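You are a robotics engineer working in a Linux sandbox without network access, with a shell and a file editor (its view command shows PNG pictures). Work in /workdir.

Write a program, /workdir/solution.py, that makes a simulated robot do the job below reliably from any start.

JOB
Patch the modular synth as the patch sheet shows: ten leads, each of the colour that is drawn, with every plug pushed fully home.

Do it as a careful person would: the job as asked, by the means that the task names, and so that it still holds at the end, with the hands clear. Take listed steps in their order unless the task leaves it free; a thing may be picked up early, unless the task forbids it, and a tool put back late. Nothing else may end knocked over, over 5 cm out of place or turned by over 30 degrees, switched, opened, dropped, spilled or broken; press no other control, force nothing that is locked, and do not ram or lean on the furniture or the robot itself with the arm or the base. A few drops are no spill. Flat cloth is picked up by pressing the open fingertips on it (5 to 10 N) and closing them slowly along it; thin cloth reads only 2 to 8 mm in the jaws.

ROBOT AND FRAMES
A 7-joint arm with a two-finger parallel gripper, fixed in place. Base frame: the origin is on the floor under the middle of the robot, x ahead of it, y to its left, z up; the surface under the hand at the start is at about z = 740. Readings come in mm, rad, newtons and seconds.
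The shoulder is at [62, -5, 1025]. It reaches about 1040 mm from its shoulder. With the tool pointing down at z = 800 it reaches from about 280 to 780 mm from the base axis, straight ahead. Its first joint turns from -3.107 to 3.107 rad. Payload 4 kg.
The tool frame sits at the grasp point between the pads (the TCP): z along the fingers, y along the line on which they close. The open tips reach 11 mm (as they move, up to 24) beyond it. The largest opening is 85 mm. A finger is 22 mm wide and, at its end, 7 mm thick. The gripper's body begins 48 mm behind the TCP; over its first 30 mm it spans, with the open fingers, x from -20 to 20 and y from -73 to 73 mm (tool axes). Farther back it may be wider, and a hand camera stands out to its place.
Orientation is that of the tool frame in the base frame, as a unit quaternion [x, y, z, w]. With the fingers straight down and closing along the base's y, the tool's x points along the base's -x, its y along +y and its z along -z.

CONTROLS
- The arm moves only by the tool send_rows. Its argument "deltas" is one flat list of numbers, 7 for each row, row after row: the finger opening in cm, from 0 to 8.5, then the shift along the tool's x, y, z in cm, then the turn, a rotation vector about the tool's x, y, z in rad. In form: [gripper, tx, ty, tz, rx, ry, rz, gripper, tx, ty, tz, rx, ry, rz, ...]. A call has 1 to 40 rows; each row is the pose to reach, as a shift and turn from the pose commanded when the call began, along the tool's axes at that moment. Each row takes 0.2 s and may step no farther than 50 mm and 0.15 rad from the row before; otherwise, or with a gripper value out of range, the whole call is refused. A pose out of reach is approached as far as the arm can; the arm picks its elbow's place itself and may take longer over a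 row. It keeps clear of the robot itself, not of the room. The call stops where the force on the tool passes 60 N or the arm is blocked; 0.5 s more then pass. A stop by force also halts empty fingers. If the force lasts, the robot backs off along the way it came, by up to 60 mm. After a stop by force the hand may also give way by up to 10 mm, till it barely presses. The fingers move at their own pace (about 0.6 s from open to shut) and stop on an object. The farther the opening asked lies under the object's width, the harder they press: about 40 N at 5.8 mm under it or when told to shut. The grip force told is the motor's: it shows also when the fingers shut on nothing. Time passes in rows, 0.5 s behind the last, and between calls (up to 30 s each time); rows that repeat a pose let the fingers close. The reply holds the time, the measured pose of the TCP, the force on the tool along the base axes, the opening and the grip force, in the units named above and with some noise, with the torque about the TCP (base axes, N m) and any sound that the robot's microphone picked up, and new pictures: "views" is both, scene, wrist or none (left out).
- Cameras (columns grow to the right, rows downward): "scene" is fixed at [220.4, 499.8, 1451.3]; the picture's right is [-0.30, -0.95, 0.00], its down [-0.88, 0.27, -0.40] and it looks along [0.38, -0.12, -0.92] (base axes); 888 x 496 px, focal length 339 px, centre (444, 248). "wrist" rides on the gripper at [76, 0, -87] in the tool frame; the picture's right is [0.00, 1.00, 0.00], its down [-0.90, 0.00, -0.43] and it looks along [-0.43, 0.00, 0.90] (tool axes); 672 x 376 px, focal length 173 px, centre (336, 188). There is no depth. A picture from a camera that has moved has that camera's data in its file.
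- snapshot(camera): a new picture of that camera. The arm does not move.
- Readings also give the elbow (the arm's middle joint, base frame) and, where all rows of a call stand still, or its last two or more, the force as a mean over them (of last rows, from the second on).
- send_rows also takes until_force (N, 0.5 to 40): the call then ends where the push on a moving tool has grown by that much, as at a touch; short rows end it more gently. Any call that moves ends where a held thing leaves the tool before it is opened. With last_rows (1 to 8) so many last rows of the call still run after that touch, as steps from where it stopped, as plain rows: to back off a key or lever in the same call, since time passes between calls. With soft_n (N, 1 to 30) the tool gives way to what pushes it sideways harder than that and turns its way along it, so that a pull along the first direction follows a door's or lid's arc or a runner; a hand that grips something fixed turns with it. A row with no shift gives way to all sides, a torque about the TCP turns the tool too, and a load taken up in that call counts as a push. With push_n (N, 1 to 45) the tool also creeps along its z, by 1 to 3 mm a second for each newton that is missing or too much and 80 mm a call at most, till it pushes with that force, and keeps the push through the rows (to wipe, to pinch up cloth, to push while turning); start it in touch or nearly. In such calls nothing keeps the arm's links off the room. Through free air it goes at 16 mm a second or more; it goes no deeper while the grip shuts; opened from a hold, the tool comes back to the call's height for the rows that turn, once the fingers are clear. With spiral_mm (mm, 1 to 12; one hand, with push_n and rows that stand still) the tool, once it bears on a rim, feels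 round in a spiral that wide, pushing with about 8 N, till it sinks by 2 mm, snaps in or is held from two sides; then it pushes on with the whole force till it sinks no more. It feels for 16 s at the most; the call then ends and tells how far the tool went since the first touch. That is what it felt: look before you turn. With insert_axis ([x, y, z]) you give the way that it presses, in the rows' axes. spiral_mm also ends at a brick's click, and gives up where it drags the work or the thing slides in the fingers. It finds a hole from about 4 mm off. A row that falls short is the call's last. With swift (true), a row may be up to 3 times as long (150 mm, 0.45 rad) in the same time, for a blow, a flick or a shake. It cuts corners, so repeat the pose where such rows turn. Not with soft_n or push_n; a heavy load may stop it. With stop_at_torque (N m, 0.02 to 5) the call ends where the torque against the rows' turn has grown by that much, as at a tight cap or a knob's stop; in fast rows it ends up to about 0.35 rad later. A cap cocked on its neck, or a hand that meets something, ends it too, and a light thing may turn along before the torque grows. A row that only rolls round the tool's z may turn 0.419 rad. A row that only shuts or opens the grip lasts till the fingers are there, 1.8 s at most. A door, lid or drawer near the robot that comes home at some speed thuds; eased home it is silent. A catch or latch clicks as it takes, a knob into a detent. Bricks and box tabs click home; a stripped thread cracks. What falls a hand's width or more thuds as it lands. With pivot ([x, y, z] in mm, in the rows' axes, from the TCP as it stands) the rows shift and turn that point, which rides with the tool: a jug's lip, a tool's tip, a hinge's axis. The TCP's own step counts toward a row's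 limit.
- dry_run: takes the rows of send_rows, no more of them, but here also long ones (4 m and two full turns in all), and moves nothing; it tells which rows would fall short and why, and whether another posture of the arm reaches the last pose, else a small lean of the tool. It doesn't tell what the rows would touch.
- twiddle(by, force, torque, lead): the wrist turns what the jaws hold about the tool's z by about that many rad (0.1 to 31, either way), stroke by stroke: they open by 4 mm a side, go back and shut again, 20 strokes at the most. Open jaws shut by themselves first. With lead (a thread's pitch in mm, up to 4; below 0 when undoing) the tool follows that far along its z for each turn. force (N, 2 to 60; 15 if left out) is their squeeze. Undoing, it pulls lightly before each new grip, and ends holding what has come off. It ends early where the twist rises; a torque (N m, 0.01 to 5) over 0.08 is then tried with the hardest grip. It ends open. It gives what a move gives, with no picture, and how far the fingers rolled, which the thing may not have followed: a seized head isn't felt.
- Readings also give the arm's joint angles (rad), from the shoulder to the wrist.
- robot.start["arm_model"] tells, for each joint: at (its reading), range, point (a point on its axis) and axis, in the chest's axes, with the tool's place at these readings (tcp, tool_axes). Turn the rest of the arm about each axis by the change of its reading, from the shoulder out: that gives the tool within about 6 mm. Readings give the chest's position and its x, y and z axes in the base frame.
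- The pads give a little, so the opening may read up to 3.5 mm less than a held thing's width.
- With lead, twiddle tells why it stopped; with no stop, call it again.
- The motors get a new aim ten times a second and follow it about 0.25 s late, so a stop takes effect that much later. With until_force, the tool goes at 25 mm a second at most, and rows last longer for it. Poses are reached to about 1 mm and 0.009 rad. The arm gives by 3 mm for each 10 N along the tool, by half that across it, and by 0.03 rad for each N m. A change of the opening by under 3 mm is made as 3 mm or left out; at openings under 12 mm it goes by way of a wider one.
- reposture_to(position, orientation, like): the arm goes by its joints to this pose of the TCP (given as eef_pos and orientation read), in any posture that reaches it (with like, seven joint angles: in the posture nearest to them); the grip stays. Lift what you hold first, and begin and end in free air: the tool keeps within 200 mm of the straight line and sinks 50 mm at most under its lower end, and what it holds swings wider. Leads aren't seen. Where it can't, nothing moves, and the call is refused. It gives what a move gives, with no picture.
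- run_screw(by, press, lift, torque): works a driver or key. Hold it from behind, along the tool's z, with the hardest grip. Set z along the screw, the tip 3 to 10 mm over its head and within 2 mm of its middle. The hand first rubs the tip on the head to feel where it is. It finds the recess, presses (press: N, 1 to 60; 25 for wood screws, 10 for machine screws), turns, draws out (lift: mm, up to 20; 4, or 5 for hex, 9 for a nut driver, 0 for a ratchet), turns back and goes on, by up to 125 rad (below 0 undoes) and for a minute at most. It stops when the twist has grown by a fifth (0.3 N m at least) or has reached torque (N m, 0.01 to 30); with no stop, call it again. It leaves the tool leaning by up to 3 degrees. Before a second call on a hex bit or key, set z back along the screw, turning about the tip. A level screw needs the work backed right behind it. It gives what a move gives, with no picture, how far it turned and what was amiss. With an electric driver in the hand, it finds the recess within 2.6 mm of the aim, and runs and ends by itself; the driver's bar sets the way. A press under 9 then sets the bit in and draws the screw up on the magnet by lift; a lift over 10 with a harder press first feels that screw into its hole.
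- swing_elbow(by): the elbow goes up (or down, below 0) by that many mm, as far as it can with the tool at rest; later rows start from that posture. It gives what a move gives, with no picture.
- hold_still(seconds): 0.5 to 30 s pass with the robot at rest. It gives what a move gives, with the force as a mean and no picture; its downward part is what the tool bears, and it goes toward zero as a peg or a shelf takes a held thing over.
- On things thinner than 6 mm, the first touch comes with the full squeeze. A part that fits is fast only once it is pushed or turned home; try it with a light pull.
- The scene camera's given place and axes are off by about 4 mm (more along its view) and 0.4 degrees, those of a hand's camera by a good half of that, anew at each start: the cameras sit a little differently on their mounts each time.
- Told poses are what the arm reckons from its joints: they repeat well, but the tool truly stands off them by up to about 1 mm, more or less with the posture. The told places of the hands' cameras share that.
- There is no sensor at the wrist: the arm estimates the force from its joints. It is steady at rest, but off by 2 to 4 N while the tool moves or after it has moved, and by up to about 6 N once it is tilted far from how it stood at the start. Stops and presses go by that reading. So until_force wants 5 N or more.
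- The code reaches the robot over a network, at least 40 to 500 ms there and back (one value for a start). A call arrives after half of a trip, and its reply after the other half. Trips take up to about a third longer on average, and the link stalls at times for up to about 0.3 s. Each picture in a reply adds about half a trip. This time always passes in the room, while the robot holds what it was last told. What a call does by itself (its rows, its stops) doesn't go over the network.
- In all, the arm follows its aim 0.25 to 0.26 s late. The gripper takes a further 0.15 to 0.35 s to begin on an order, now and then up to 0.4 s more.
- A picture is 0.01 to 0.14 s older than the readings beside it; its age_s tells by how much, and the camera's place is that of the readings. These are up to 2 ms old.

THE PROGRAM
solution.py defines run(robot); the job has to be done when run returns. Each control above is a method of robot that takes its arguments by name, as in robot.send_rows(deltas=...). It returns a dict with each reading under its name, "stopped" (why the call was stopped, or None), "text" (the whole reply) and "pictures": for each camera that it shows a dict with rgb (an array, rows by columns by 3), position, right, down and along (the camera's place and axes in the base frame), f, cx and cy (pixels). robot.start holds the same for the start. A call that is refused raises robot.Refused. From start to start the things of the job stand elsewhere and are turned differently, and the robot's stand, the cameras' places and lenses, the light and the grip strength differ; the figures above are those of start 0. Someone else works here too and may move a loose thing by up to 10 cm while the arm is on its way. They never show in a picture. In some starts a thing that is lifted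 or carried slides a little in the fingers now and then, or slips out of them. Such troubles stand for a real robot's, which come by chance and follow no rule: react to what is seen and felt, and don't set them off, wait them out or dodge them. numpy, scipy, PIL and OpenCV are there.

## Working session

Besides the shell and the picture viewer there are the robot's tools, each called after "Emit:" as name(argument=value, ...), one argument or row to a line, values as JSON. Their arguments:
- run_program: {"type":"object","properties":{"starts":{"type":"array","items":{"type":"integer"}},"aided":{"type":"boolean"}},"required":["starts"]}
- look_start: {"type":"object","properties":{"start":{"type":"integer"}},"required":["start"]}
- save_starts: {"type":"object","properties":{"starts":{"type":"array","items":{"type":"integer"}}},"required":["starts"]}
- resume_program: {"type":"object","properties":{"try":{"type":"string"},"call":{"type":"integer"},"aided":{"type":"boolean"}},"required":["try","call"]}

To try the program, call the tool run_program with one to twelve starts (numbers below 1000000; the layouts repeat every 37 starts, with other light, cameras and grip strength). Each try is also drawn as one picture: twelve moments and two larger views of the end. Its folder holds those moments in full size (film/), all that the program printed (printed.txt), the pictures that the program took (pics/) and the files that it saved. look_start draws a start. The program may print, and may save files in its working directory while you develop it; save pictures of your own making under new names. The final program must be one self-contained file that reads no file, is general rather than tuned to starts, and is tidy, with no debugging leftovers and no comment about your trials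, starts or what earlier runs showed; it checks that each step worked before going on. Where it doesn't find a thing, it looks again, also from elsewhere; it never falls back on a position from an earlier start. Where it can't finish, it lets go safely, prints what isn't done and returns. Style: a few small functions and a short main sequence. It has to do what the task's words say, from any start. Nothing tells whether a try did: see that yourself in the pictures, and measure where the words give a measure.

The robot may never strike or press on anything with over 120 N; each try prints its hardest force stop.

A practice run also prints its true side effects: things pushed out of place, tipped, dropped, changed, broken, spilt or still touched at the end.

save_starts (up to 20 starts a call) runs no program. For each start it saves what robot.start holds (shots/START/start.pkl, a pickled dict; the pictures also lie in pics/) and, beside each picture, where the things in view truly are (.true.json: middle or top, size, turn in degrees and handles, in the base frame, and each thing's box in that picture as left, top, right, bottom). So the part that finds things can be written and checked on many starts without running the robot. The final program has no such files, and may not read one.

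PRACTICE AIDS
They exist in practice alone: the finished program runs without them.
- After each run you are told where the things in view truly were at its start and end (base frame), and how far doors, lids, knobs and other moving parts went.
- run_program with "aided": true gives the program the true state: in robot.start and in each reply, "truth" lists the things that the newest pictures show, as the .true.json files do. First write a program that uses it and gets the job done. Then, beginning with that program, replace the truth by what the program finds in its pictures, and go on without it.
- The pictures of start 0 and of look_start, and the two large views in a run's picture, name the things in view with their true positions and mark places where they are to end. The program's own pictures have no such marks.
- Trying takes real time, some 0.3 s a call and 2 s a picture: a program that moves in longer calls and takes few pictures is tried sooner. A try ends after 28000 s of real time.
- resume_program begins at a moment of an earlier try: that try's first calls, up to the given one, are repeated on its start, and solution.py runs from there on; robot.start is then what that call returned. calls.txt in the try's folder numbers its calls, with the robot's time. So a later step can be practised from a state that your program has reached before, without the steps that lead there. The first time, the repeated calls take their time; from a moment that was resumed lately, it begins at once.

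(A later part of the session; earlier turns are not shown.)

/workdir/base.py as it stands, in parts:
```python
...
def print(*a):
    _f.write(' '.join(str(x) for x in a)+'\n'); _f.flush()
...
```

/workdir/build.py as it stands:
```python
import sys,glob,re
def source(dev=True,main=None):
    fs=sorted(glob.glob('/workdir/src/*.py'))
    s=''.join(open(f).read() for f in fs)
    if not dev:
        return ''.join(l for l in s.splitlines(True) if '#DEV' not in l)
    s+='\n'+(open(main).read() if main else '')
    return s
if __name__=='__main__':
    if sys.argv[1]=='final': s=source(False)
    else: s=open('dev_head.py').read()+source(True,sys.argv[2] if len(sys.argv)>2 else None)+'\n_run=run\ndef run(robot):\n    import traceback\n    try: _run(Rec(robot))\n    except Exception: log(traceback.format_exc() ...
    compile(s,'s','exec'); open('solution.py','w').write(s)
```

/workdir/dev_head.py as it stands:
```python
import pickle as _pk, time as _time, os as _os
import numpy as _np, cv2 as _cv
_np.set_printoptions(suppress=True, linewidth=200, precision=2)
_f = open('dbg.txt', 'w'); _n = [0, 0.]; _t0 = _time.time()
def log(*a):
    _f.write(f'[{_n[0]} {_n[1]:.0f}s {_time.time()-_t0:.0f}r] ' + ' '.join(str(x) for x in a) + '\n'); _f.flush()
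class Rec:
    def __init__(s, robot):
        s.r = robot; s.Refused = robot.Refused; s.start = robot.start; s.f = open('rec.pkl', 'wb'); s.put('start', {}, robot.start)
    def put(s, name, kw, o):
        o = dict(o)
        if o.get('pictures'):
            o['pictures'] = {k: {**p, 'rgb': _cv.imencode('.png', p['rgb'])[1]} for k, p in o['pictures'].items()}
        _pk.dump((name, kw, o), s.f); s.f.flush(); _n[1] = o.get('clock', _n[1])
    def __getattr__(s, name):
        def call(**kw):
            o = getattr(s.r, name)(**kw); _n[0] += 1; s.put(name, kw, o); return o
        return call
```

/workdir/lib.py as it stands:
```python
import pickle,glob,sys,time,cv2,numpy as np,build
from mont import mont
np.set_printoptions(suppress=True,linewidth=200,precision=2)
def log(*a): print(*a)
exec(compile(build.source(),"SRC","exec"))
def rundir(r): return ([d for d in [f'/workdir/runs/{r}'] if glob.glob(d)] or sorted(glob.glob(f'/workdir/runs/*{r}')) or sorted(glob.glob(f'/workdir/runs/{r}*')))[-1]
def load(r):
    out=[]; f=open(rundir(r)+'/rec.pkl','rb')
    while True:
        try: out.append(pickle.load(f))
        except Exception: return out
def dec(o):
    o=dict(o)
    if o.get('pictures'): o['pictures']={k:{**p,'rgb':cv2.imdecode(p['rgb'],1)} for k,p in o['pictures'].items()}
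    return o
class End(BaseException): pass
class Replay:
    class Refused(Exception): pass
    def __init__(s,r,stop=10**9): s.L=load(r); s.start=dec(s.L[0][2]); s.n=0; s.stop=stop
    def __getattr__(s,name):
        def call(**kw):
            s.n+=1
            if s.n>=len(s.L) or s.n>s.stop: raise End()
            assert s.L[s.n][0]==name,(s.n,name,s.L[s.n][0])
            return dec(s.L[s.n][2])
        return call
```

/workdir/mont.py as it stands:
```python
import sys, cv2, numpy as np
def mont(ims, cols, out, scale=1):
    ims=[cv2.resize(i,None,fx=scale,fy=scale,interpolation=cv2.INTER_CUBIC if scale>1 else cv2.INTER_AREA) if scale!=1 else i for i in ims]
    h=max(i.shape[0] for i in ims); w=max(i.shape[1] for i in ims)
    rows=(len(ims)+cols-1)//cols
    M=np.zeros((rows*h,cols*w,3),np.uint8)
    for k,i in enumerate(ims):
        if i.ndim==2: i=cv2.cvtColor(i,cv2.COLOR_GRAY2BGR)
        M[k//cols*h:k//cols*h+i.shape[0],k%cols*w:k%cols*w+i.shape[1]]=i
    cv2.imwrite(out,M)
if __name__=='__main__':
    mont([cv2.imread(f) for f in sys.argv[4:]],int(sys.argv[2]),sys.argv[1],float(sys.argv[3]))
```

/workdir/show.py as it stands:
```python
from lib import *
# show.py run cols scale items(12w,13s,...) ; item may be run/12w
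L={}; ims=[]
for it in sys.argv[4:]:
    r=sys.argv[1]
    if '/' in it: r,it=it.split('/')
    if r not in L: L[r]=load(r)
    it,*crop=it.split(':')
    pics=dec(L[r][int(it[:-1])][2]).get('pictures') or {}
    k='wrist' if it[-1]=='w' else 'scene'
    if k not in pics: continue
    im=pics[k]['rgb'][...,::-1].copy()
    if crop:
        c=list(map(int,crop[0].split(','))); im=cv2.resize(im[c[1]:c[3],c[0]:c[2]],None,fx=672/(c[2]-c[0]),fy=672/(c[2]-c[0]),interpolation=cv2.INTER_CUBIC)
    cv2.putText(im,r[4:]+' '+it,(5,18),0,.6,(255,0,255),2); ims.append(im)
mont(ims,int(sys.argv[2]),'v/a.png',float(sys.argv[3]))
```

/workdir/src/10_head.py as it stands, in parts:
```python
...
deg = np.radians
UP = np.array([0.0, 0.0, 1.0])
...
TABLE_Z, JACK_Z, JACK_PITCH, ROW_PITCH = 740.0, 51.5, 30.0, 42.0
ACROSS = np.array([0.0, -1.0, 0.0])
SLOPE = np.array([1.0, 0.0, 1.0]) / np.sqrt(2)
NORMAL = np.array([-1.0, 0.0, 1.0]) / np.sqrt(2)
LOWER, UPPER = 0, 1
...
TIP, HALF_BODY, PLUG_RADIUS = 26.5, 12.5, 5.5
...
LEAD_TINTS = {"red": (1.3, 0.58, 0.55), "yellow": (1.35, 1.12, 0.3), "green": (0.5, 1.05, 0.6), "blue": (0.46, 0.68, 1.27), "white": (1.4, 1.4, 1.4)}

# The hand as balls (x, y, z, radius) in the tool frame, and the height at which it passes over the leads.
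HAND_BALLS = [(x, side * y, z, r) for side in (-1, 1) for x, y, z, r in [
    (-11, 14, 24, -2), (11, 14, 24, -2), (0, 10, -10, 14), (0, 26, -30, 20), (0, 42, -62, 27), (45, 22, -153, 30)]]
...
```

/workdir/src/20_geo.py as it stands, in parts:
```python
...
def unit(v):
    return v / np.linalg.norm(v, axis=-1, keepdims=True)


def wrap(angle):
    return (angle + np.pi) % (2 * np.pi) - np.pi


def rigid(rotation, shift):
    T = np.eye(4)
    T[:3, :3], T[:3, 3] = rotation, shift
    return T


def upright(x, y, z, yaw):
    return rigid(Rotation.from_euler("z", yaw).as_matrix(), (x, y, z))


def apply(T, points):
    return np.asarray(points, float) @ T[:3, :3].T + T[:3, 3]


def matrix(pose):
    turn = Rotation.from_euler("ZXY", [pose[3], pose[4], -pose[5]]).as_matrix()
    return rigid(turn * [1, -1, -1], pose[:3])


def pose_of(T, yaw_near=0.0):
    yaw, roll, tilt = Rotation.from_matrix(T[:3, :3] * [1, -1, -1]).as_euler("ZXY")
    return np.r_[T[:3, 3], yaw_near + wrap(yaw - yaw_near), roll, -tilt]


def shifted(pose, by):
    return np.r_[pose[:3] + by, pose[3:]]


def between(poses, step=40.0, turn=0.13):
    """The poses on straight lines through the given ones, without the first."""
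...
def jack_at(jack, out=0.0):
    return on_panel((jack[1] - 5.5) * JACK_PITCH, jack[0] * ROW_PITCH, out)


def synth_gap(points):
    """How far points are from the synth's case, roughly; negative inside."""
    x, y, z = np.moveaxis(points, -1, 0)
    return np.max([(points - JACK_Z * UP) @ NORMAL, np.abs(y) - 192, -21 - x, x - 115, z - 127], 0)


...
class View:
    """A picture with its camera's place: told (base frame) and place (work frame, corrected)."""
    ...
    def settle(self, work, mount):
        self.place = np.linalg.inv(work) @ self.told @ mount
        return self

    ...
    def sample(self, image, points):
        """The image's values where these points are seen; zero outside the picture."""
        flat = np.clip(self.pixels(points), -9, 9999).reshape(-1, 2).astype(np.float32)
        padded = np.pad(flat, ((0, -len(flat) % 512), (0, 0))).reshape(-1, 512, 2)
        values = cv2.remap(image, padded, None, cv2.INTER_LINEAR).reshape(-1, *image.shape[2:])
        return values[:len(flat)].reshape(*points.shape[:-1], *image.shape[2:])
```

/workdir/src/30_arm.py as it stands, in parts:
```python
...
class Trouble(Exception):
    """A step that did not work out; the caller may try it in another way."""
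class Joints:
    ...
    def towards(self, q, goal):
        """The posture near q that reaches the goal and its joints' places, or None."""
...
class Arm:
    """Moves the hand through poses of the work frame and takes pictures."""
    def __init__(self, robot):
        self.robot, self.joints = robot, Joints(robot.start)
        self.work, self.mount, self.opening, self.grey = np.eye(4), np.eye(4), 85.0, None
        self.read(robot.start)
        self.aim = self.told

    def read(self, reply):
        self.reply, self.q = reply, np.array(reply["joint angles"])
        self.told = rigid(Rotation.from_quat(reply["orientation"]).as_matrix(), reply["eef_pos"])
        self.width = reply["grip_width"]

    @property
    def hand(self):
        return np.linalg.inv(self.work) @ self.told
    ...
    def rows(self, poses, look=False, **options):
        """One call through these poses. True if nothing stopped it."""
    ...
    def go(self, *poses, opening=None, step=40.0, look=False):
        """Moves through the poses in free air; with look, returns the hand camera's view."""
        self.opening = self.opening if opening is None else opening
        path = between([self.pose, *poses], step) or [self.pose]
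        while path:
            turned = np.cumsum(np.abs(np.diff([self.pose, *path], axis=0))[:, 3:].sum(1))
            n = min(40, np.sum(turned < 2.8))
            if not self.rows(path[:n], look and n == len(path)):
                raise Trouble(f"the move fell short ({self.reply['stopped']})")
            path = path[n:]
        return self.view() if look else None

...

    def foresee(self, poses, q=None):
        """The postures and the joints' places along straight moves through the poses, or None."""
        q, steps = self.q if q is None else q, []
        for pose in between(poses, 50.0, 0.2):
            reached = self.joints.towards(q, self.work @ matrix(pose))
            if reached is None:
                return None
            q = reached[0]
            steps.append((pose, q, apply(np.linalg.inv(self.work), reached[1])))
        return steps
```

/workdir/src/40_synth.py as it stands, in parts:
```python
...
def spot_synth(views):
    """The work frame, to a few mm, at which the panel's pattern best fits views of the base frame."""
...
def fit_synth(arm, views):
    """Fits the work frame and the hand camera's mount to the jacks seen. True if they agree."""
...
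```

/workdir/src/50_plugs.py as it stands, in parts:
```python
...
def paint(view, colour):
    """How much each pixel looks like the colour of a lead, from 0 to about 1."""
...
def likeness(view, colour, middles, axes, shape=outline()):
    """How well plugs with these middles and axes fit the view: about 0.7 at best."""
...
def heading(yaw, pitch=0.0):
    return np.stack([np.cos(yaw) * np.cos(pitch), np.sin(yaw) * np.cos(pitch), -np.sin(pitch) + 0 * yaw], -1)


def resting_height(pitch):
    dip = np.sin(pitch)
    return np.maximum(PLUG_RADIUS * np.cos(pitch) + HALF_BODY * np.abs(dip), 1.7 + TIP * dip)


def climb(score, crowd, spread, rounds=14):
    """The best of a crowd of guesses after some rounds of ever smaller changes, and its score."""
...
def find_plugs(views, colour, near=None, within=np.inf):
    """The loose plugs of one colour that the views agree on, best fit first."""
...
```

```bash
cd /workdir && for s in 0 1; do echo "== $s"; grep -v survey runs/012_start$s/dbg.txt | cut -c1-210 | grep -v '^  ' | head -90; done
```

```text
== 0
[7 19s 13r] fit [-4.45 -0.92 -0.06  0.01  0.81  2.75  5.54 -0.    0.    0.  ] 130 0.13
[12 34s 22r] STEP yellow (0, 2) [ 0.53  1.11  0.58  0.49 -0.52  1.61  0.5 ]
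[12 34s 22r] grasp [ 0.  0. 48.] [-116.13   38.89    6.7     0.03   -0.04    0.54]
[15 46s 31r] close 3 [array([-116.02,   38.71,    6.21,    0.03,   -0.01,    0.62])]
[17 50s 33r] lowered None [-0.16  0.51 -0.29] [ 0.57 -0.41  1.4 ]
[18 51s 34r] width 10.8 [ 1.12 -0.88  2.07]
[19 52s 36r] held [ 0.3  -0.61  0.01] 0.7 10.8
[19 52s 36r] TROUBLE no way to the jack
[23 62s 42r] grasp [ 0.  0. 48.] [-115.84   37.61    7.52   -0.13   -0.16    0.56]
[25 70s 47r] close 2 [array([-115.29,   38.93,    5.91,    0.  ,    0.04,    0.61])]
[27 74s 49r] lowered None [ 0.37 -0.1  -0.13] [ 1.51 -1.31  2.  ]
[28 75s 51r] width 10.8 [ 1.28 -1.13  1.59]
[29 76s 53r] held [ 0.01 -0.64 -0.02] 0.68 10.8
[32 82s 63r] held [-0.57 -0.84 -0.02] 0.39 10.8
[34 85s 70r] poke [0. 0.] [ 0.01 -0.52  7.12] 2.6015867045721293 False 10.8
[35 89s 75r] push [ 0.03  0.61 14.41] 3.10976009053243 snap 10.8
[40 92s 82r] STEP yellow (1, 0) [ 1.12  0.95  0.39  0.68 -0.3   1.48 -0.11]
[42 98s 89r] ends [-152.14  262.34    6.56   -0.31   -0.08    0.55] [-161.58  229.8     6.38   -0.29   -0.06    0.53] [-230.12   11.25   10.66   -2.27    0.33    0.51]
[42 98s 89r] grasp [ 0.  0. 48.] [-230.12   11.25   10.66   -2.27    0.33    0.51]
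[45 109s 99r] close 3 [array([-216.93,   -3.07,    6.41,   -2.21,   -0.04,    0.6 ])]
[47 113s 101r] lowered None [ 1.   -0.31 -0.24] [-0.32 -1.92  3.1 ]
[48 114s 102r] width 10.8 [-1.15 -0.73  3.56]
[49 115s 104r] held [-0.54  0.22 -0.01] 0.7 10.8
[49 115s 104r] regrasp [-120.    -20.      5.5    -1.31    0.  ]
[51 119s 111r] lowered None [0.63 0.05 0.44] [ 0.66 -1.19  3.  ]
[53 122s 114r] held [ 0.85 -1.34  0.09] 0.73 14.7
[54 123s 115r] lowered None [ 0.64  0.1  -0.29] [ 1.7   0.03 -0.2 ]
[55 124s 117r] width 10.8 [ 1.25 -0.94  0.2 ]
[56 125s 118r] held [0.65 0.04 0.08] 0.7 10.8
[57 131s 129r] held [-0.54 -0.43  0.06] 0.43 10.8
[59 134s 134r] poke [0. 0.] [ 0.77 -0.4  -0.52] -0.020070930967257383 True 10.8
[61 137s 140r] poke [ 0.  -1.5] [-1.54 -1.09  4.36] 5.411860703944707 False 10.8
[62 141s 147r] push [-0.26 -0.74 13.71] 2.957090875080243 snap 10.8
[66 146s 153r] TROUBLE the move fell short (None)
[68 148s 154r] ends
[68 148s 154r] TROUBLE the other end of the yellow lead is not seen
[70 150s 156r] ends
[70 150s 156r] TROUBLE the other end of the yellow lead is not seen
[72 151s 157r] ends
[72 151s 157r] TROUBLE the other end of the yellow lead is not seen
[74 153s 158r] Traceback (most recent call last):
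<run_path>.Trouble: the yellow plug could not be put into (1, 0)

== 1
[7 22s 14r] fit [ 0.46  1.53  0.1   0.   -2.09 -1.75  2.18  0.    0.   -0.  ] 131 0.09
[13 38s 26r] STEP yellow (0, 2) [-0.07  0.61  0.61  1.56 -0.38  1.09  0.67]
[13 38s 26r] grasp [ 0.  0. 48.] [-41.41 301.03   6.75   0.29  -0.02   0.6 ]
[15 47s 31r] close 2 [array([-40.23, 301.36,   5.32,   0.3 ,  -0.01,   0.66])]
[17 51s 33r] lowered None [ 0.79 -0.55 -0.48] [0.65 0.56 2.6 ]
[18 52s 34r] width 10.8 [0.61 0.58 2.57]
[19 53s 36r] held [ 0.31 -0.65  0.01] 0.65 10.8
[22 59s 44r] held [-0.74 -0.42 -0.  ] 0.43 10.8
[24 63s 51r] poke [0. 0.] [ 0.2  -0.64  5.02] 5.713660692120642 False 10.8
[25 66s 58r] push [ 0.05 -0.54 14.89] 1.9803065196700627 snap 10.8
[30 71s 64r] STEP yellow (1, 0) [ 0.76  0.62  0.68  1.43 -0.38  1.17 -0.14]
[32 76s 67r] ends [-156.69   -3.22    6.57    0.29   -0.05    0.56] [-169.84   23.58    6.52    0.3    -0.07    0.53] [-225.87  141.94   10.18    2.47    0.17    0.52]
[32 76s 67r] grasp [ 0.  0. 48.] [-225.87  141.94   10.18    2.47    0.17    0.52]
[36 90s 75r] close 3 [array([-227.51,  143.55,    6.37,    2.48,   -0.01,    0.66])]
[38 93s 77r] lowered None [ 0.77 -0.12 -0.34] [-1.12 -3.02  6.3 ]
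[39 95s 79r] width 10.8 [-1.48 -3.33  6.47]
[40 96s 80r] held [-0.07  0.61 -0.01] 0.71 10.8
[42 104s 94r] held [-1.04 -0.77 -0.03] 0.48 10.8
[44 107s 99r] poke [0. 0.] [0.36 0.61 5.21] 6.009371487850342 False 10.8
[45 111s 104r] push [-0.61  0.29 14.64] 4.2713918884300375 snap 10.8
[50 115s 109r] STEP white (0, 3) [ 0.55  0.8   0.35  0.99 -0.27  1.46 -0.35]
[50 115s 109r] grasp [-360.    0.   42.] [  -2.58 -308.21   10.46    2.95    0.23    0.62]
[52 123s 113r] close 1 [array([  -4.23, -308.19,    4.95,    2.92,    0.03,    0.95])]
[54 126s 114r] lowered None [-1.77 -0.15 -0.31] [-0.63 -1.87 -1.4 ]
[55 128s 115r] width 10.8 [-0.68 -1.96 -1.41]
[56 129s 117r] held [ 0.01  0.49 -0.  ] 0.58 10.8
[56 129s 117r] regrasp [ -60.   -320.      5.5    -1.57    0.  ]
[59 138s 130r] lowered None [-1.83  0.32 -0.43] [-0.17 -2.43  3.4 ]
[61 140s 133r] held [ 0.14 -0.72  0.01] 0.93 14.4
[62 141s 134r] lowered None [-1.6  -0.01 -0.55] [-0.08 -2.32  3.2 ]
[63 143s 136r] width 10.8 [-0.22 -2.55  2.62]
[64 144s 137r] held [ 0.47 -0.27 -0.  ] 0.88 10.8
[67 151s 155r] held [-13.47  -0.31   0.1 ] 0.21 10.8
[67 151s 155r] TROUBLE the plug is not seen in the fingers
[77 171s 195r] grasp [  0. -12.  36.] [-96.64  12.07  10.14   0.2    0.09   0.81]
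[78 177s 199r] close 1 [array([-95.36,  10.6 ,   4.73,   0.2 ,   0.01,   0.88])]
[78 177s 199r] TROUBLE the plug lies otherwise than it seemed
[86 194s 212r] grasp [  0. -12.  36.] [-96.64  12.12  10.35   0.19   0.08   0.8 ]
[88 203s 217r] close 2 [array([-96.59,  11.4 ,   8.1 ,   0.17,   0.11,   0.78])]
[90 206s 218r] lowered None [ 0.65 -0.32 -0.35] [-0.04 -1.71  2.3 ]
[91 208s 220r] width 10.8 [-0.   -1.7   2.32]
[92 209s 221r] held [ 0.62 -0.22 -0.07] 0.5 10.8
[95 215s 235r] held [-20.29  -0.26   0.01] 0.39 10.8
[97 218s 242r] poke [0. 0.] [ 0.3  -0.2  -3.65] 4.957798077781077 True 10.8
[99 221s 248r] poke [ 0.  -1.5] [ 0.34 -0.41 -4.02] 3.1556860556924136 True 10.8
[101 224s 254r] poke [0.  1.5] [ 0.25 -0.15 -3.75] 1.39110346046993 True 10.8
[103 227s 260r] poke [-1.3 -0.8] [ 0.19  0.06 -3.83] 0.6811796368679954 True 10.8
[105 230s 266r] poke [-1.3  0.8] [-0.38 -0.05 -3.66] 1.0404057829557967 True 10.8
[107 233s 273r] poke [ 1.3 -0.8] [-0.14  0.12 -3.77] 1.3197354930217866 True 10.8
[109 236s 278r] poke [1.3 0.8] [-0.04  0.12 -3.91] 1.0469252592327245 True 10.8
[111 239s 282r] poke [ 0. -3.] [-0.11 -0.4  -4.01] 0.16252948042054674 True 10.8
[113 242s 288r] poke [0. 3.] [ 0.43  1.61 -3.97] 1.3559719960940833 True 10.8
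[115 245s 294r] poke [-1.3 -2.2] [-0.02  0.98 -3.62] 1.6940296924697997 True 10.8
[117 248s 298r] poke [-1.3  2.2] [-0.31  0.92 -3.81] 1.1437796362092714 True 10.8
[119 251s 305r] poke [ 1.3 -2.2] [-0.33 -0.56 -3.89] 2.1795101452420975 True 10.8
[121 254s 311r] poke [1.3 2.2] [-0.19 -0.44 -3.76] 0.7140925689845741 True 10.8
[123 257s 316r] poke [ 0.  -4.5] [ 0.16 -0.9  -3.81] 0.23632552009048513 True 10.8
[125 260s 322r] poke [0.  4.5] [ 0.06  2.8  -4.76] 1.653015932636898 True 10.8
[127 263s 329r] poke [-1.3 -3.8] [-0.12  1.28 -4.03] 0.3715761532252274 True 10.8
[129 267s 338r] poke [-1.3  3.8] [-0.39  2.01 -4.7 ] 0.41124522466768965 True 10.8
[131 270s 345r] poke [ 1.3 -3.8] [ 0.05  0.38 -3.81] 0.4393120135625242 True 10.8
[133 273s 353r] poke [1.3 3.8] [ 0.15  0.64 -3.95] 1.7248230885197116 True 10.8
[135 276s 359r] poke [-2.6  0. ] [ 0.12  0.72 -4.01] 2.55176369630643 True 10.8
[137 279s 364r] poke [2.6 0. ] [ 0.19  0.64 -3.97] 1.070463001993235 True 10.8
[139 282s 370r] poke [-2.6 -1.5] [ 0.03  0.03 -4.14] 1.2184425051712253 True 10.8
[141 285s 378r] poke [-2.6  1.5] [-0.57 -0.08 -3.96] 0.1851013976964404 True 10.8
[143 289s 385r] poke [ 2.6 -1.5] [ 0.45 -0.21 -4.1 ] 0.8019320573567377 True 10.8
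[145 292s 394r] poke [2.6 1.5] [ 1.39 -0.07 -4.38] -0.03712189451844995 True 10.8
[147 295s 400r] poke [-1.3 -5.2] [ 0.5  -1.06 -4.52] -0.6609584504863897 True 10.8
[149 298s 406r] poke [-1.3  5.2] [-0.08  2.78 -5.05] -1.623291891264716 True 10.8
[151 301s 412r] poke [ 1.3 -5.2] [ 0.11  0.36 -4.38] -0.5225234596077624 True 10.8
[153 304s 417r] poke [1.3 5.2] [ 0.19  2.68 -5.44] -0.6622629218575968 True 10.8
[155 307s 423r] poke [ 0. -6.] [ 0.7   0.06 -4.55] -2.0018739407975854 True 10.8
[155 307s 423r] TROUBLE the pin did not find the jack
[165 327s 445r] grasp [-12. -12.  42.] [-88.52 -29.84   8.54  -0.04  -0.03   0.79]
[167 335s 450r] close 2 [array([-89.01, -29.9 ,   7.67,  -0.03,  -0.06,   0.78])]
[169 338s 452r] lowered None [-0.29  0.23  0.4 ] [ 2.22 -1.2   2.2 ]
[170 340s 453r] width 0.0 [ 1.44 -1.19  3.69]
[170 340s 453r] TROUBLE the fingers closed to 0.0 mm, not on one plug
[172 343s 456r] Traceback (most recent call last):
<run_path>.Trouble: the white plug could not be put into (0, 3)
```

```bash
cd /workdir && python3 - <<'E'
from lib import *
for r in ('012_start0','012_start1'):
    L=load(r); print([(i,k[0]) for i,l in enumerate(L) for k in (l[2].get('pictures') or {}) if i>25 and (k=='scene')])
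    print([(i,l[2]['heard']) for i,l in enumerate(L) if l[2].get('heard')])
print(load('012_start0')[66][2]['text'])
E
python3 show.py 012_start0 3 0.66 31s:200,100,650,450 40s:200,100,650,450 42w 012_start1/21s:250,50,700,400 012_start1/50s:250,50,700,400 012_start1/66s:250,50,700,400 012_start1/64w 012_start1/67w 012_start1/95w
```

```text
[(31, 's'), (40, 's')]
[(35, 'snap'), (62, 'snap')]
[(30, 's'), (50, 's'), (66, 's'), (94, 's')]
[(25, 'snap'), (45, 'snap'), (97, 'snap'), (156, 'pop')]
clock: 146.1
eef_pos: [405.3, 627.7, 900.3]
orientation: [0.928, 0.372, 0.008, -0.002]
ft_force: [1.0, -0.7, -0.3]
torque: [0.13, 0.18, 0.01]
grip_width: 16.8
gripper_force: 0.0
joint angles: [1.077, 1.295, 0.375, 0.038, -0.365, 1.796, -0.298]
elbow: [258.0, 353.9, 1137.0]
out of reach, approached as far as the arm can: row 1 (row 1: joint 4 at its end (1 is at the shoulder); short by 20.0 mm and 0.0 rad)
joints allow a turn about the tool's z of: [2.793, -3.316]
chest position: [-0.1, 0.0, 1024.9]
chest axes: [[1.0, 0.0, 0.0], [0.0, 1.0, 0.0], [0.0, 0.0, 1.0]]
```

View /workdir/v/a.png

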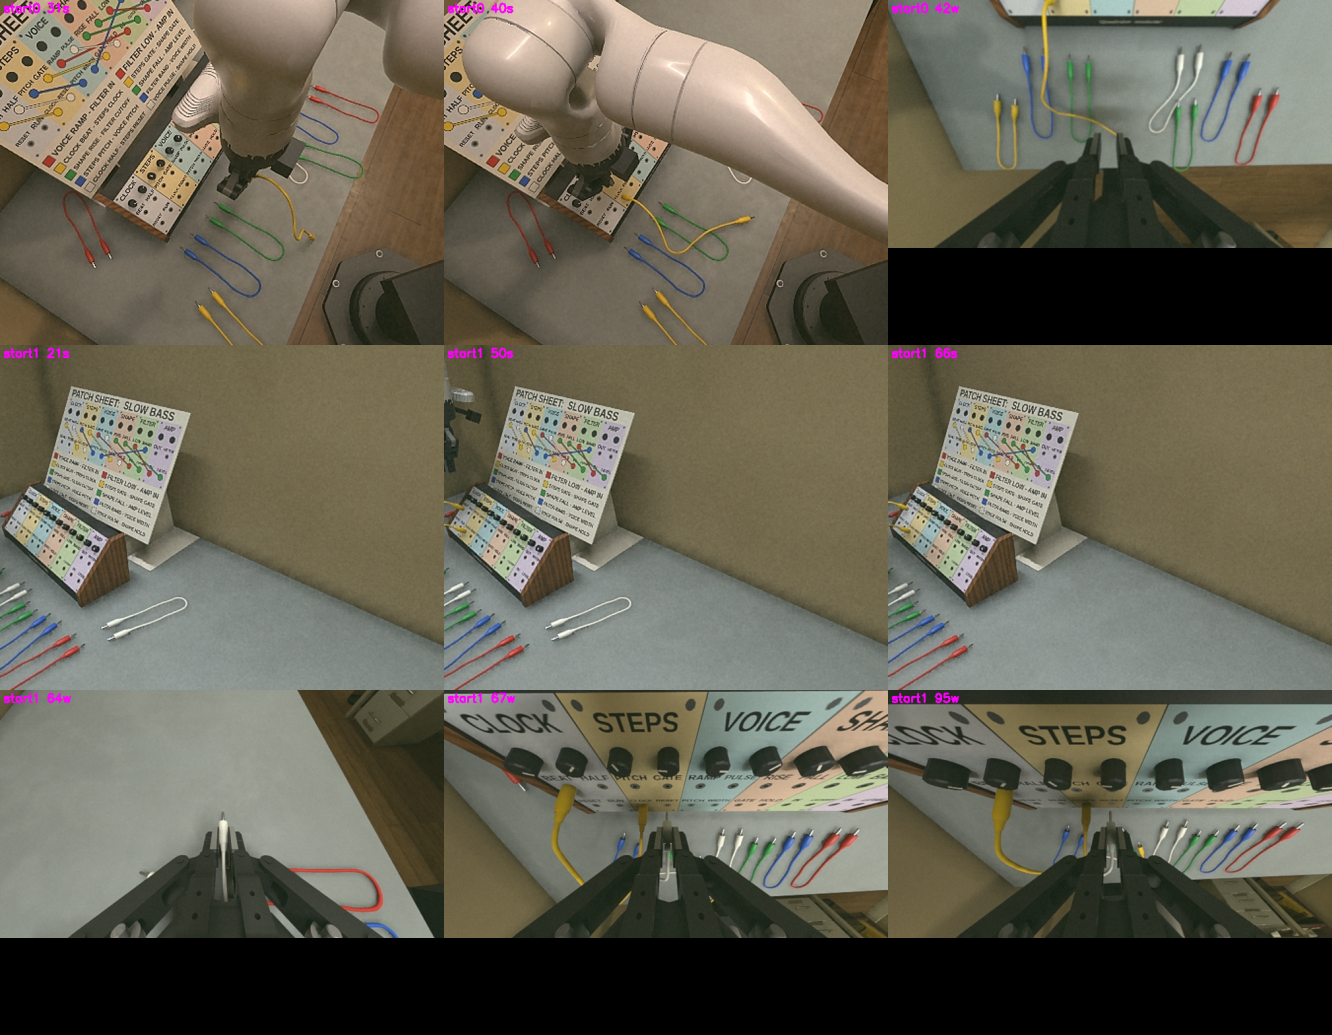

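```bash
cd /workdir && cat > src/60_plan.py <<'E'

# ---------------------------------------------------------------- planning

def room_gap(points):
    """How far points are from the table, the synth with its knobs, the sheet and the walls."""
    x, y, z = np.moveaxis(points, -1, 0)
    up, out = (points - JACK_Z * UP) @ SLOPE, (points - JACK_Z * UP) @ NORMAL
    knobs = np.max([out - 16, np.abs(up - 76) - 9, np.abs(y) - 175], 0)
    sheet = np.max([0.87 * (65 - x) + 0.5 * z, 110 - x, np.abs(y) - 250, z - 360], 0)
    return np.min([z, synth_gap(points), knobs, sheet, 375 - y, 320 - x], 0)


def hand_gaps(pose, points):
    """How far each of the points is from the hand."""
    local = apply(np.linalg.inv(matrix(pose)), np.reshape(points, (-1, 3)))
    return (np.linalg.norm(local[:, None] - HAND_BALLS[:, :3], axis=2) - HAND_BALLS[:, 3]).min(1)


def hand_is_clear(arm, pose):
    return (np.all(room_gap(apply(matrix(pose), HAND_BALLS[:, :3])) > HAND_BALLS[:, 3])
            and np.all(hand_gaps(pose, arm.plugs) > PLUG_RADIUS))


def among_loops(arm, pose):
    """How deep the hand would reach into the cords that stand out from the panel."""
    return np.maximum(15 - hand_gaps(pose, arm.cords), 0).sum()


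def is_within_reach(arm, pose):
    """A quick test: the wrist is neither too near the shoulder nor too far, and the hand is clear."""
    wrist = apply(arm.work @ matrix(pose), (0, 0, -310))
    return 248 < np.linalg.norm(wrist - arm.joints.points[1]) < 735 and hand_is_clear(arm, pose)


def can_go(arm, poses):
    """Whether straight moves from here through the poses are within reach, smooth and clear."""
    if not all(is_within_reach(arm, pose) for pose in poses):
        return False
    q = arm.q
    for pose in between([arm.pose, *poses], 40.0, 0.2):
        reached = hand_is_clear(arm, pose) and arm.joints.towards(q, arm.work @ matrix(pose))
        if not reached or np.abs(reached[0] - q).max() > 0.9:
            return False
        q, joints = reached[0], apply(np.linalg.inv(arm.work), reached[1])
        if room_gap(np.linspace(joints[[1, 3]], joints[[3, 5]], 6)).min() < 55:
            return False
    return True


def route(arm, *ends, heights=(70, 120, 170, 220, 280)):
    """Poses that lead up, across and down to the ends with the least brushing of cords, or None."""
    here, there = arm.pose, ends[0]
    if not all(is_within_reach(arm, pose) for pose in ends):
        return None
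    paths = [list(ends)] if np.linalg.norm((here - there)[:2]) < 50 and abs(here[3] - there[3]) < 0.5 else []
    for top, upright_by, front in itertools.product(heights, (0, 0.5, 1), (np.inf, -100, -170)):
        paths.append([np.r_[min(p[0], front), p[1], max(top, p[2] - 40), p[3], p[4:] * (1 - upright_by)] for p in (here, there)] + list(ends))

    def cost(path):
        poses = [here, *path[:len(path) - len(ends) + 1]]
        length = np.linalg.norm(np.diff(poses, axis=0) * (1, 1, 1, 100, 100, 100), axis=1).sum()
        return length + 2 * sum(among_loops(arm, pose) for pose in between(poses, 40.0, 0.4))

    return next((path for path in sorted(paths, key=cost) if can_go(arm, path)), None)


def grasp_pose(plug, yaw, tilt):
    """The hand pose that takes a plug by the back half of its body, as deep as the table allows."""
    pose = np.array([0, 0, 0, yaw, 0, tilt])
    turn, lean = matrix(pose)[:3, :3], np.clip((tilt + plug[4]) / deg(35), 0, 1)
    pose = shifted(pose, plug[:3] - 6.5 * lean * heading(*plug[3:5]) - turn @ (-5 * lean, 0, 18))
    return shifted(pose, max(0.5 - apply(matrix(pose), FINGERTIPS)[:, 2].min(), 0) * UP)


def hover(grasp):
    """The pose from which a grasp is looked at and entered."""
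    return shifted(grasp, 14 * UP - 55 * matrix(grasp)[:3, 2])


def orbit(pose, plug, angle):
    """The pose swung round the level line through a plug."""
    turn = Rotation.from_rotvec(angle * heading(pose[3])).as_matrix()
    return pose_of(rigid(turn, plug[:3] - turn @ plug[:3]) @ matrix(pose), pose[3])


def plan_grasp(arm, plugs):
    """The best grasp within reach on one of the plugs: the plug, and the way down to it."""
    options = []
    for (rank, plug), slant, skew, lap in itertools.product(enumerate(plugs), SLANTS, (0, 10, -10, 20, -20), (-360, 0, 360)):
        yaw = wrap(plug[3]) + deg(skew + lap)
        if abs(yaw) < deg(215):
            grasp = grasp_pose(plug, yaw, deg(slant) - plug[4])
            cost = (48 - slant) / 12 + 3 * (slant < LEAST_SLANT) + (skew / 12) ** 2 + abs(yaw - arm.pose[3]) / 20
            options.append((cost + rank / 2 + among_loops(arm, grasp) / 60, plug, grasp))
    for _, plug, grasp in sorted(options, key=lambda option: option[0]):
        path = route(arm, hover(grasp), shifted(grasp, 14 * UP), grasp)
        if path:
            return plug, path
    raise Trouble("no way to take the plug")


def seat(held, jack, out, aside=(0.0, 0.0)):
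    """The hand pose that holds the plug straight over a jack, its tip this far out."""
    middle, axis = held
    turn = matrix(np.array([0, 0, 0, 0, 0, np.arctan2(axis[2], axis[0]) - np.pi / 4]))[:3, :3]
    turn = Rotation.from_rotvec(np.cross(NORMAL, turn @ axis)).as_matrix() @ turn
    return pose_of(rigid(turn, jack_at(jack, out) + aside[0] * ACROSS + aside[1] * SLOPE - turn @ (middle + TIP * axis)))


def lay_pose(held, spot):
    """The hand pose that lays the held plug flat on the table at the spot (x, y, z, yaw, pitch)."""
    middle, axis = held
    pose = np.array([0, 0, 0, spot[3], 0, np.arctan2(axis[2], axis[0])])
    pose = shifted(pose, spot[:3] - apply(matrix(pose), middle))
    return shifted(pose, max(0.5 - apply(matrix(pose), FINGERTIPS)[:, 2].min(), 0) * UP)


def plan_laying(arm, held, view, mate):
    """A free spot at which the held plug can be laid down and taken at a slant, and the way there."""
    here, options = apply(arm.hand, held[0]), []
    clutter = np.max([paint(view, colour) for colour in LEAD_TINTS], 0)
    footprint = np.mgrid[-20:21:4, -16:17:4, 0:1].reshape(3, -1).T
    for x, y, yaw in itertools.product(range(-180, -50, 20), range(-320, 301, 20), deg(np.arange(-105, 106, 15))):
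        spot = np.array([x, y, PLUG_RADIUS, yaw, 0])
        if abs(y - here[1]) < 110 and (mate is None or np.linalg.norm(spot[:3] - jack_at(mate, 30)) < 220):
            slanted = grasp_pose(spot, yaw, deg(45))
            cost = np.linalg.norm(spot[:2] - here[:2]) / 80 + abs(yaw - arm.pose[3]) + among_loops(arm, slanted) / 60
            options.append((cost + 12 * view.sample(clutter, apply(upright(x, y, 2, yaw), footprint)).mean(), spot, slanted))
    for _, spot, slanted in sorted(options, key=lambda option: option[0]):
        laid = lay_pose(held, spot)
        path = route(arm, shifted(laid, 14 * UP), laid, slanted, hover(slanted), heights=(50, 90, 130, 180))
        if path:
            return spot, path[:-3]
    raise Trouble("no place to lay the plug down")


def plan_carry(arm, held, jack):
    """The way to just over a jack: low along the table to the lower row, from above to the upper row."""
    over = seat(held, jack, 45 if jack[0] == LOWER else 25)
    for lead_in in ([(-60, -25, 5), (-30, 0, 0)] if jack[0] == LOWER else [(-10, 0, 55), (-20, 0, 25), (-30, 0, 10)]):
        path = route(arm, shifted(over, lead_in), over, seat(held, jack, 6), seat(held, jack, -14), heights=(110, 150, 190))
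        if path:
            return path[:-1]
    raise Trouble("no way to the jack")
E
python3 - <<'E'
s=open('/workdir/src/10_head.py').read()
a=s.index('HAND_BALLS =')
s=s[:a]+'''HAND_BALLS = np.array([(x, side * y, z, r) for side in (-1, 1) for x, y, z, r in [
    (-11, 14, 24, -2), (11, 14, 24, -2), (0, 6, 8, 11), (0, 9, -10, 13), (0, 26, -36, 20), (0, 42, -62, 27), (45, 22, -153, 30)]]
    + [(83, 0, -101, 21), (-42, 0, -94, 24)] + [(0, 0, -z, 42 + z / 30) for z in range(100, 311, 42)], float)
FINGERTIPS = list(itertools.product((-11, 11), (0,), (24,)))
OPEN = 22.0

# How far the hand leans back over a plug's cord as it takes it, in degrees; the least that clears the panel.
SLANTS, LEAST_SLANT = (48, 42, 36, 25, 12, 0, -12, -24), 34
'''
s=s.replace(", and the height at which it passes over the leads.",", its fingertips' corners, and its opening for a plug.")
open('/workdir/src/10_head.py','w').write(s)
s=open('/workdir/src/30_arm.py').read()
a=s.index('    def foresee')
s=s[:a].rstrip()+'\n'
s=s.replace("        self.read(robot.start)\n","        self.plugs, self.cords, self.sounds = [], [], []\n        self.read(robot.start)\n")
s=s.replace('''        self.width = reply["grip_width"]
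''','''        self.width = reply["grip_width"]
        self.sounds.append(str(reply.get("heard")))
        if reply.get("heard"): log("HEARD", reply["heard"])  #DEV
''')
s=s.replace('''raise Trouble(f"the move fell short ({self.reply['stopped']})")''','''log(self.reply["text"].split("elbow")[1])  #DEV
                raise Trouble(f"the move fell short ({self.reply['stopped']})")''')
open('/workdir/src/30_arm.py','w').write(s)
E
cat > src/70_moves.py <<'E'

# ---------------------------------------------------------------- handling a plug

def pose_deg(x, y, z, yaw=0, tilt=0):
    return np.array([x, y, z, deg(yaw), 0, deg(tilt)])


def look_from(arm, poses):
    """The views from those of the poses that the arm can get to."""
    paths = (route(arm, pose) for pose in poses)
    return [arm.go(*path, look=True) for path in paths if path]


def locate_synth(arm):
    """Sets the work frame, the camera's mount and the table's colour."""
    arm.work = spot_synth([View(picture) for picture in arm.robot.start["pictures"].values()])
    arm.go(pose_deg(-130, 0, 260, 75), opening=OPEN)
    views = look_from(arm, [pose_deg(-80, -60, 160, 80, 5), pose_deg(-40, -120, 160, 40, 30), pose_deg(-10, 0, 150, 0, 30),
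                            pose_deg(-90, 0, 170, 0, 10), pose_deg(-40, 120, 160, -40, 30), pose_deg(-80, 60, 160, -80, 5)])
    if not fit_synth(arm, views):
        raise Trouble("the jacks were not found")
    table = np.mgrid[-200:-40:5, -200:200:5, 0:1].reshape(3, -1).T
    arm.grey = np.median(views[3].settle(arm.work, arm.mount).sample(views[3].rgb, table), 0)


def measure_held(arm, view, colour, plug_middle, plug_axis):
    """The held plug's middle and axis in the tool frame, corrected by where the view shows it."""
    hand, aside = arm.hand, np.array([0, 1, 0])
    axis = unit(plug_axis * (1, 0, 1))

    def moved(x):
        return plug_middle * (1, 0, 1) + x[..., :1] * axis + x[..., 1:2] * aside, unit(axis + x[..., 2:] * aside)

    def score(x):
        middles, axes = moved(x)
        return likeness(view, colour, apply(hand, middles), axes @ hand[:3, :3].T) - 3 * x[:, 2] ** 2 - 0.001 * x[:, 0] ** 2

    x, fit = climb(score, np.outer(np.arange(-10, 11), (1, 0, 0)), np.array([1.5, 0.8, 0.03]))
    log("held", x, round(fit, 2), arm.width)  #DEV
    return moved(x * (fit > 0.3))


def close_on(arm, colour, plug):
    """Shuts the fingers on a plug and lifts it a little; returns how it is held, and the view."""
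    arm.opening = 0
    arm.rows([arm.pose] * 2)
    if not 9.0 < arm.width < 12.2:
        raise Trouble(f"the fingers closed to {arm.width} mm, not on one plug")
    to_tool = np.linalg.inv(arm.hand)
    view = arm.go(shifted(arm.pose, 14 * UP), hover(arm.pose), look=True)
    return measure_held(arm, view, colour, apply(to_tool, plug[:3]), to_tool[:3, :3] @ heading(*plug[3:5])), view


def lower_to(arm, pose):
    """Comes down gently; something soft under the fingers may end it early."""
    arm.rows(between([arm.pose, pose], 2.5), until_force=6)
    log("lowered", arm.reply["stopped"], (arm.hand - matrix(pose))[:3, 3], arm.force)  #DEV
    if np.linalg.norm((arm.hand - matrix(pose))[:3, 3]) > 6:
        raise Trouble("something is under the fingers")


def look_closely(arm, colour, plugs):
    """Goes to the handiest of the plugs and finds it again in views from above and both sides."""
    plug, path = plan_grasp(arm, plugs)
    views = [arm.go(*path[:-2], opening=OPEN, look=True)]
    for side in (1, -1):
        poses = (orbit(path[-3], plug, side * angle) for angle in (0.45, 0.25))
        views += [arm.go(pose, look=True) for pose in itertools.islice((pose for pose in poses if can_go(arm, [pose])), 1)]
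    found = find_plugs(views, colour, plug, 30)
    log("close", plug, len(views), *found)  #DEV
    if not found:
        raise Trouble("the plug is not where it was")
    plug = min(found, key=lambda other: np.linalg.norm(other[:3] - plug[:3]))
    if plug[2] < resting_height(plug[4]) + 2.8:
        plug[2] = resting_height(plug[4])
    return plug


def pick(arm, colour, plug):
    _, path = plan_grasp(arm, [plug])
    log("grasp", np.degrees([wrap(path[-1][3] - plug[3]), path[-1][5] + plug[4]]), among_loops(arm, path[-1]))  #DEV
    arm.go(*path[:-1])
    lower_to(arm, path[-1])
    return close_on(arm, colour, plug)


def regrasp(arm, colour, held, view, mate):
    """Lays the plug down where there is room and, with the fingers just loose, leans the hand over."""
    spot, path = plan_laying(arm, held, view, mate)
    log("regrasp", spot)  #DEV
    arm.go(*path)
    lower_to(arm, lay_pose(held, spot))
    arm.go(opening=15)
    view = arm.go(shifted(arm.pose, 1.5 * UP), shifted(grasp_pose(spot, spot[3], deg(45)), 1.5 * UP), look=True)
    to_tool = np.linalg.inv(arm.hand)
    middle, _ = measure_held(arm, view, colour, apply(to_tool, spot[:3]), to_tool[:3, :3] @ heading(spot[3]))
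    spot[:3] += heading(spot[3]) * (heading(spot[3]) @ (apply(arm.hand, middle) - spot[:3]))
    lower_to(arm, grasp_pose(spot, spot[3], deg(45)))
    return close_on(arm, colour, spot)


def tip_offset(arm, held, jack):
    """Where the held plug's tip is from the jack: across, up the panel and into it."""
    return np.array([ACROSS, SLOPE, -NORMAL]) @ (apply(arm.hand, held[0] + TIP * held[1]) - jack_at(jack))


def feel_for_jack(arm, held, jack):
    """Pokes straight at the panel, in a widening pattern, till the pin goes in. Returns the aim."""
    pattern = [(1.3 * i, 1.5 * j + 0.75 * (i % 2)) for i in range(-2, 3) for j in range(-6, 7)]
    surface = 0.0
    for aside in sorted(pattern, key=lambda p: np.hypot(p[0] * 2.2, p[1]))[:30]:
        arm.go(shifted(arm.pose, (tip_offset(arm, held, jack)[2] + 3 - surface) * NORMAL), seat(held, jack, 3 - surface, aside))
        arm.rows([seat(held, jack, out - surface, aside) for out in np.arange(1.5, -8.1, -1.2)], until_force=9)
        depth = tip_offset(arm, held, jack)[2]
        log("poke", np.round(aside, 1), tip_offset(arm, held, jack), round(arm.force @ NORMAL, 1), arm.reply["stopped"] is not None, arm.width)  #DEV
        if arm.width < 9:
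            raise Trouble("the plug slipped")
        if depth > surface + 3.5 or "snap" in arm.sounds[-1]:
            return aside
        surface = min(surface, depth)
    raise Trouble("the pin did not find the jack")


def push_home(arm, held, jack, aside):
    """Pushes till the plug snaps in, then lets go and draws the fingers off."""
    for force in (17, 25):
        if "snap" in arm.sounds[-1]:
            break
        depth = tip_offset(arm, held, jack)[2]
        arm.rows([seat(held, jack, -d, aside) for d in np.arange(depth + 1.5, 18 + force / 3, 1.2)], until_force=force)
        log("push", tip_offset(arm, held, jack), round(arm.force @ NORMAL, 1), arm.reply.get("heard"), arm.width)  #DEV
    snapped = "snap" in arm.sounds[-1]
    across, up, depth = tip_offset(arm, held, jack)
    arm.go(seat(held, jack, -depth, (across, up)))
    arm.go(opening=17)
    arm.go(shifted(arm.pose, 30 * UP), shifted(arm.pose, (-8, 0, 55)), look=True)
    if not snapped:
        raise Trouble("the plug did not snap in")
E
cat > src/80_job.py <<'E'

# ---------------------------------------------------------------- the job

PATCH = [("yellow", 2, 0), ("white", 3, 1), ("blue", 4, 2), ("blue", 5, 9), ("yellow", 6, 3),
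         ("white", 7, 5), ("red", 8, 4), ("green", 9, 6), ("red", 10, 8), ("green", 11, 7)]


class Job:
    """What is known of the leads: the jacks filled, and where loose plugs were last seen."""

    def __init__(self, arm):
        self.arm, self.filled, self.loose = arm, {}, {}

    def survey(self):
        poses = [pose_deg(-40, 270, 150, 0, 10), pose_deg(-180, 200, 170), pose_deg(-180, 60, 170), pose_deg(-180, -80, 170),
                 pose_deg(-180, -230, 170), pose_deg(-40, -290, 150, 0, 10)]
        views = look_from(self.arm, poses)
        self.loose = {colour: find_plugs(views, colour) for colour in LEAD_TINTS}
        for c, ps in self.loose.items(): log("survey", c, *[p.round(2) for p in ps])  #DEV

    def first_plugs(self, colour, jack, attempt):
        if attempt or not self.loose[colour]:
            self.survey()
        plugs = [plug for plug in self.loose[colour] if plug[5] > 0.45 and abs(plug[1]) < 380 and -260 < plug[0] < 150]
        if not plugs:
            raise Trouble(f"no {colour} plug is seen")
        leftmost = max(plugs, key=lambda plug: plug[1])
        plugs = [plug for plug in plugs if np.linalg.norm(plug[:2] - leftmost[:2]) < 70]
        return sorted(plugs, key=lambda plug: np.linalg.norm(plug[:2] - jack_at(jack)[:2]))

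    def other_end(self, colour, mate, attempt):
        y = jack_at(mate)[1]
        views = look_from(self.arm, [pose_deg(-195, y + 80, 150, 0, 3), pose_deg(-195, y - 80, 150, 0, 3)])
        plugs = [plug for plug in find_plugs(views, colour) if np.linalg.norm(plug[:3] - jack_at(mate, 30)) < 320]
        log("ends", *plugs)  #DEV
        plugs = [plug for plug in plugs if all(np.linalg.norm(plug[:2] - spare[:2]) > 15 for spare in self.loose[colour])]
        if not plugs:
            raise Trouble(f"the other end of the {colour} lead is not seen")
        return plugs[:1]

    def note(self, colour, jack, mate, plug):
        self.filled[jack] = colour
        self.arm.plugs += [jack_at(jack, out) for out in (8, 22)]
        self.arm.cords += [jack_at(jack, out) - 0.0035 * out ** 2 * UP for out in (50, 80, 110, 140, 170)]
        if not mate:
            self.loose[colour] = [other for other in self.loose[colour] if np.linalg.norm(other[:2] - plug[:2]) > 70]

    def plug_in(self, colour, jack, mate):
        arm = self.arm
        for attempt in range(4):
            try:
                plug = look_closely(arm, colour, self.other_end(colour, mate, attempt) if mate else self.first_plugs(colour, jack, attempt))
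                held, view = pick(arm, colour, plug)
                if held[1][2] < np.sin(deg(LEAST_SLANT)):
                    held, view = regrasp(arm, colour, held, view, mate)
                arm.go(*plan_carry(arm, held, jack), step=30, look=True)
                push_home(arm, held, jack, feel_for_jack(arm, held, jack))
                return self.note(colour, jack, mate, plug)
            except Trouble as trouble:
                log("TROUBLE", trouble)  #DEV
                self.recover()
        raise Trouble(f"the {colour} plug could not be put into {jack}")

    def recover(self):
        arm = self.arm
        arm.aim = arm.told
        if arm.opening == 0 and arm.width > 5 and arm.pose[2] > 60:
            arm.go(shifted(arm.pose, 30 * NORMAL))
            arm.go(np.r_[-150, arm.pose[1] - 30, 70, arm.pose[3:]])
        arm.go(opening=OPEN)
        arm.go(hover(arm.pose))


def run(robot):
    arm = Arm(robot)
    job = Job(arm)
    if not resumed(job):  #DEV
        locate_synth(arm); job.survey()  #DEV
    steps = [step for colour, lower, upper in PATCH for step in ((colour, (LOWER, lower), None), (colour, (UPPER, upper), (LOWER, lower)))]
    steps.append(steps.pop(7))
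    for colour, jack, mate in steps:
        if jack in job.filled: continue  #DEV
        log("STEP", colour, jack, arm.q); checkpoint(job)  #DEV
        job.plug_in(colour, jack, mate)
    arm.go(*route(arm, pose_deg(-200, 0, 260, 0, 10)), look=True)
    log("DONE")  #DEV
E
python3 - <<'E'
s=open('/workdir/dev_head.py').read()
s=s.replace("s.start = robot.start; s.f","s.start = {**(_RES[0] if _RES else {}), **robot.start}; s.f")
s=s.replace("class Rec:","""_RES = _pk.load(open(_RESUME, 'rb')) if _RESUME else None
def _plain(o): return {k: v for k, v in o.__dict__.items() if k not in ('robot', 'joints', 'arm', 'reply')}
def checkpoint(job):
    _pk.dump(({k: v for k, v in job.arm.robot.start.items() if k in ('arm_model',)}, _plain(job.arm), _plain(job), job.arm.joints.__dict__), open(f'state_{_n[0]}.pkl', 'wb'))
def resumed(job):
    if _RES:
        job.arm.__dict__.update(_RES[1]); job.__dict__.update(_RES[2]); job.arm.joints.__dict__.update(_RES[3])
    return bool(_RES)
class Rec:""")
open('/workdir/dev_head.py','w').write(s)
s=open('/workdir/build.py').read()
s=s.replace("else: s=open('dev_head.py').read()","else: s=f'_RESUME={os.environ.get(\"RESUME\")!r}\\n'+open('dev_head.py').read()").replace("import sys,","import os,sys,")
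open('/workdir/build.py','w').write(s)
s=open('/workdir/lib.py').read()
s=s.replace("def log(*a): print(*a)","def log(*a): print(*a)\ndef checkpoint(j): pass\ndef resumed(j): return False")
open('/workdir/lib.py','w').write(s)
E
cat > rep.py <<'E'
import sys,re,glob
# compact report of runs: rep.py 013 [-v]
for d in sorted(glob.glob(f'/workdir/runs/{sys.argv[1]}*')):
    out=[];cur=None
    T=open(d+'/dbg.txt').read().split('\n')
    for l in T:
        m=re.match(r'\[(\d+) (\d+)s (\d+)r\] (\S+) ?(.*)',l)
        if not m: continue
        n,t,r,k,rest=m.groups()
        if k=='STEP':
            j=re.search(r'\((\d), (\d+)\)',rest); out.append(f"\n  {n}:{rest[0]}{'LU'[int(j[1])]}{j[2]}"); 
        elif not out: continue
        elif k=='grasp': out.append(' g'+','.join(f'{float(x):.0f}' for x in re.findall(r'-?[\d.]+',rest)))
        elif k=='regrasp': out.append(' RG')
        elif k=='poke': out.append('.')
        elif k=='push': v=re.findall(r'-?[\d.]+',rest); out.append(f' p({float(v[0]):.1f},{float(v[1]):.1f},{float(v[2]):.0f})')
        elif k=='HEARD' and rest!='snap': out.append(f' <{n}:{rest}>')
        elif k=='TROUBLE': out.append(f' !{n}:{rest[:38]}!')
        elif k=='DONE': out.append(' DONE')
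        elif k=='Traceback': out.append(' CRASH '+T[-3][:100])
    s=''.join(out)
    if '-v' not in sys.argv:
        ls=s.split('\n'); s='\n'.join(l for l in ls if re.search(r'[!<]|\.\.\.|DONE|CRASH',l))
        s=f' steps {len(ls)-1} RG {"".join(ls).count("RG")}\n'+s
    print(d.split('/')[-1],f'{t}s {r}r',s)
E
python3 build.py dev
```

```text
(no output)
```

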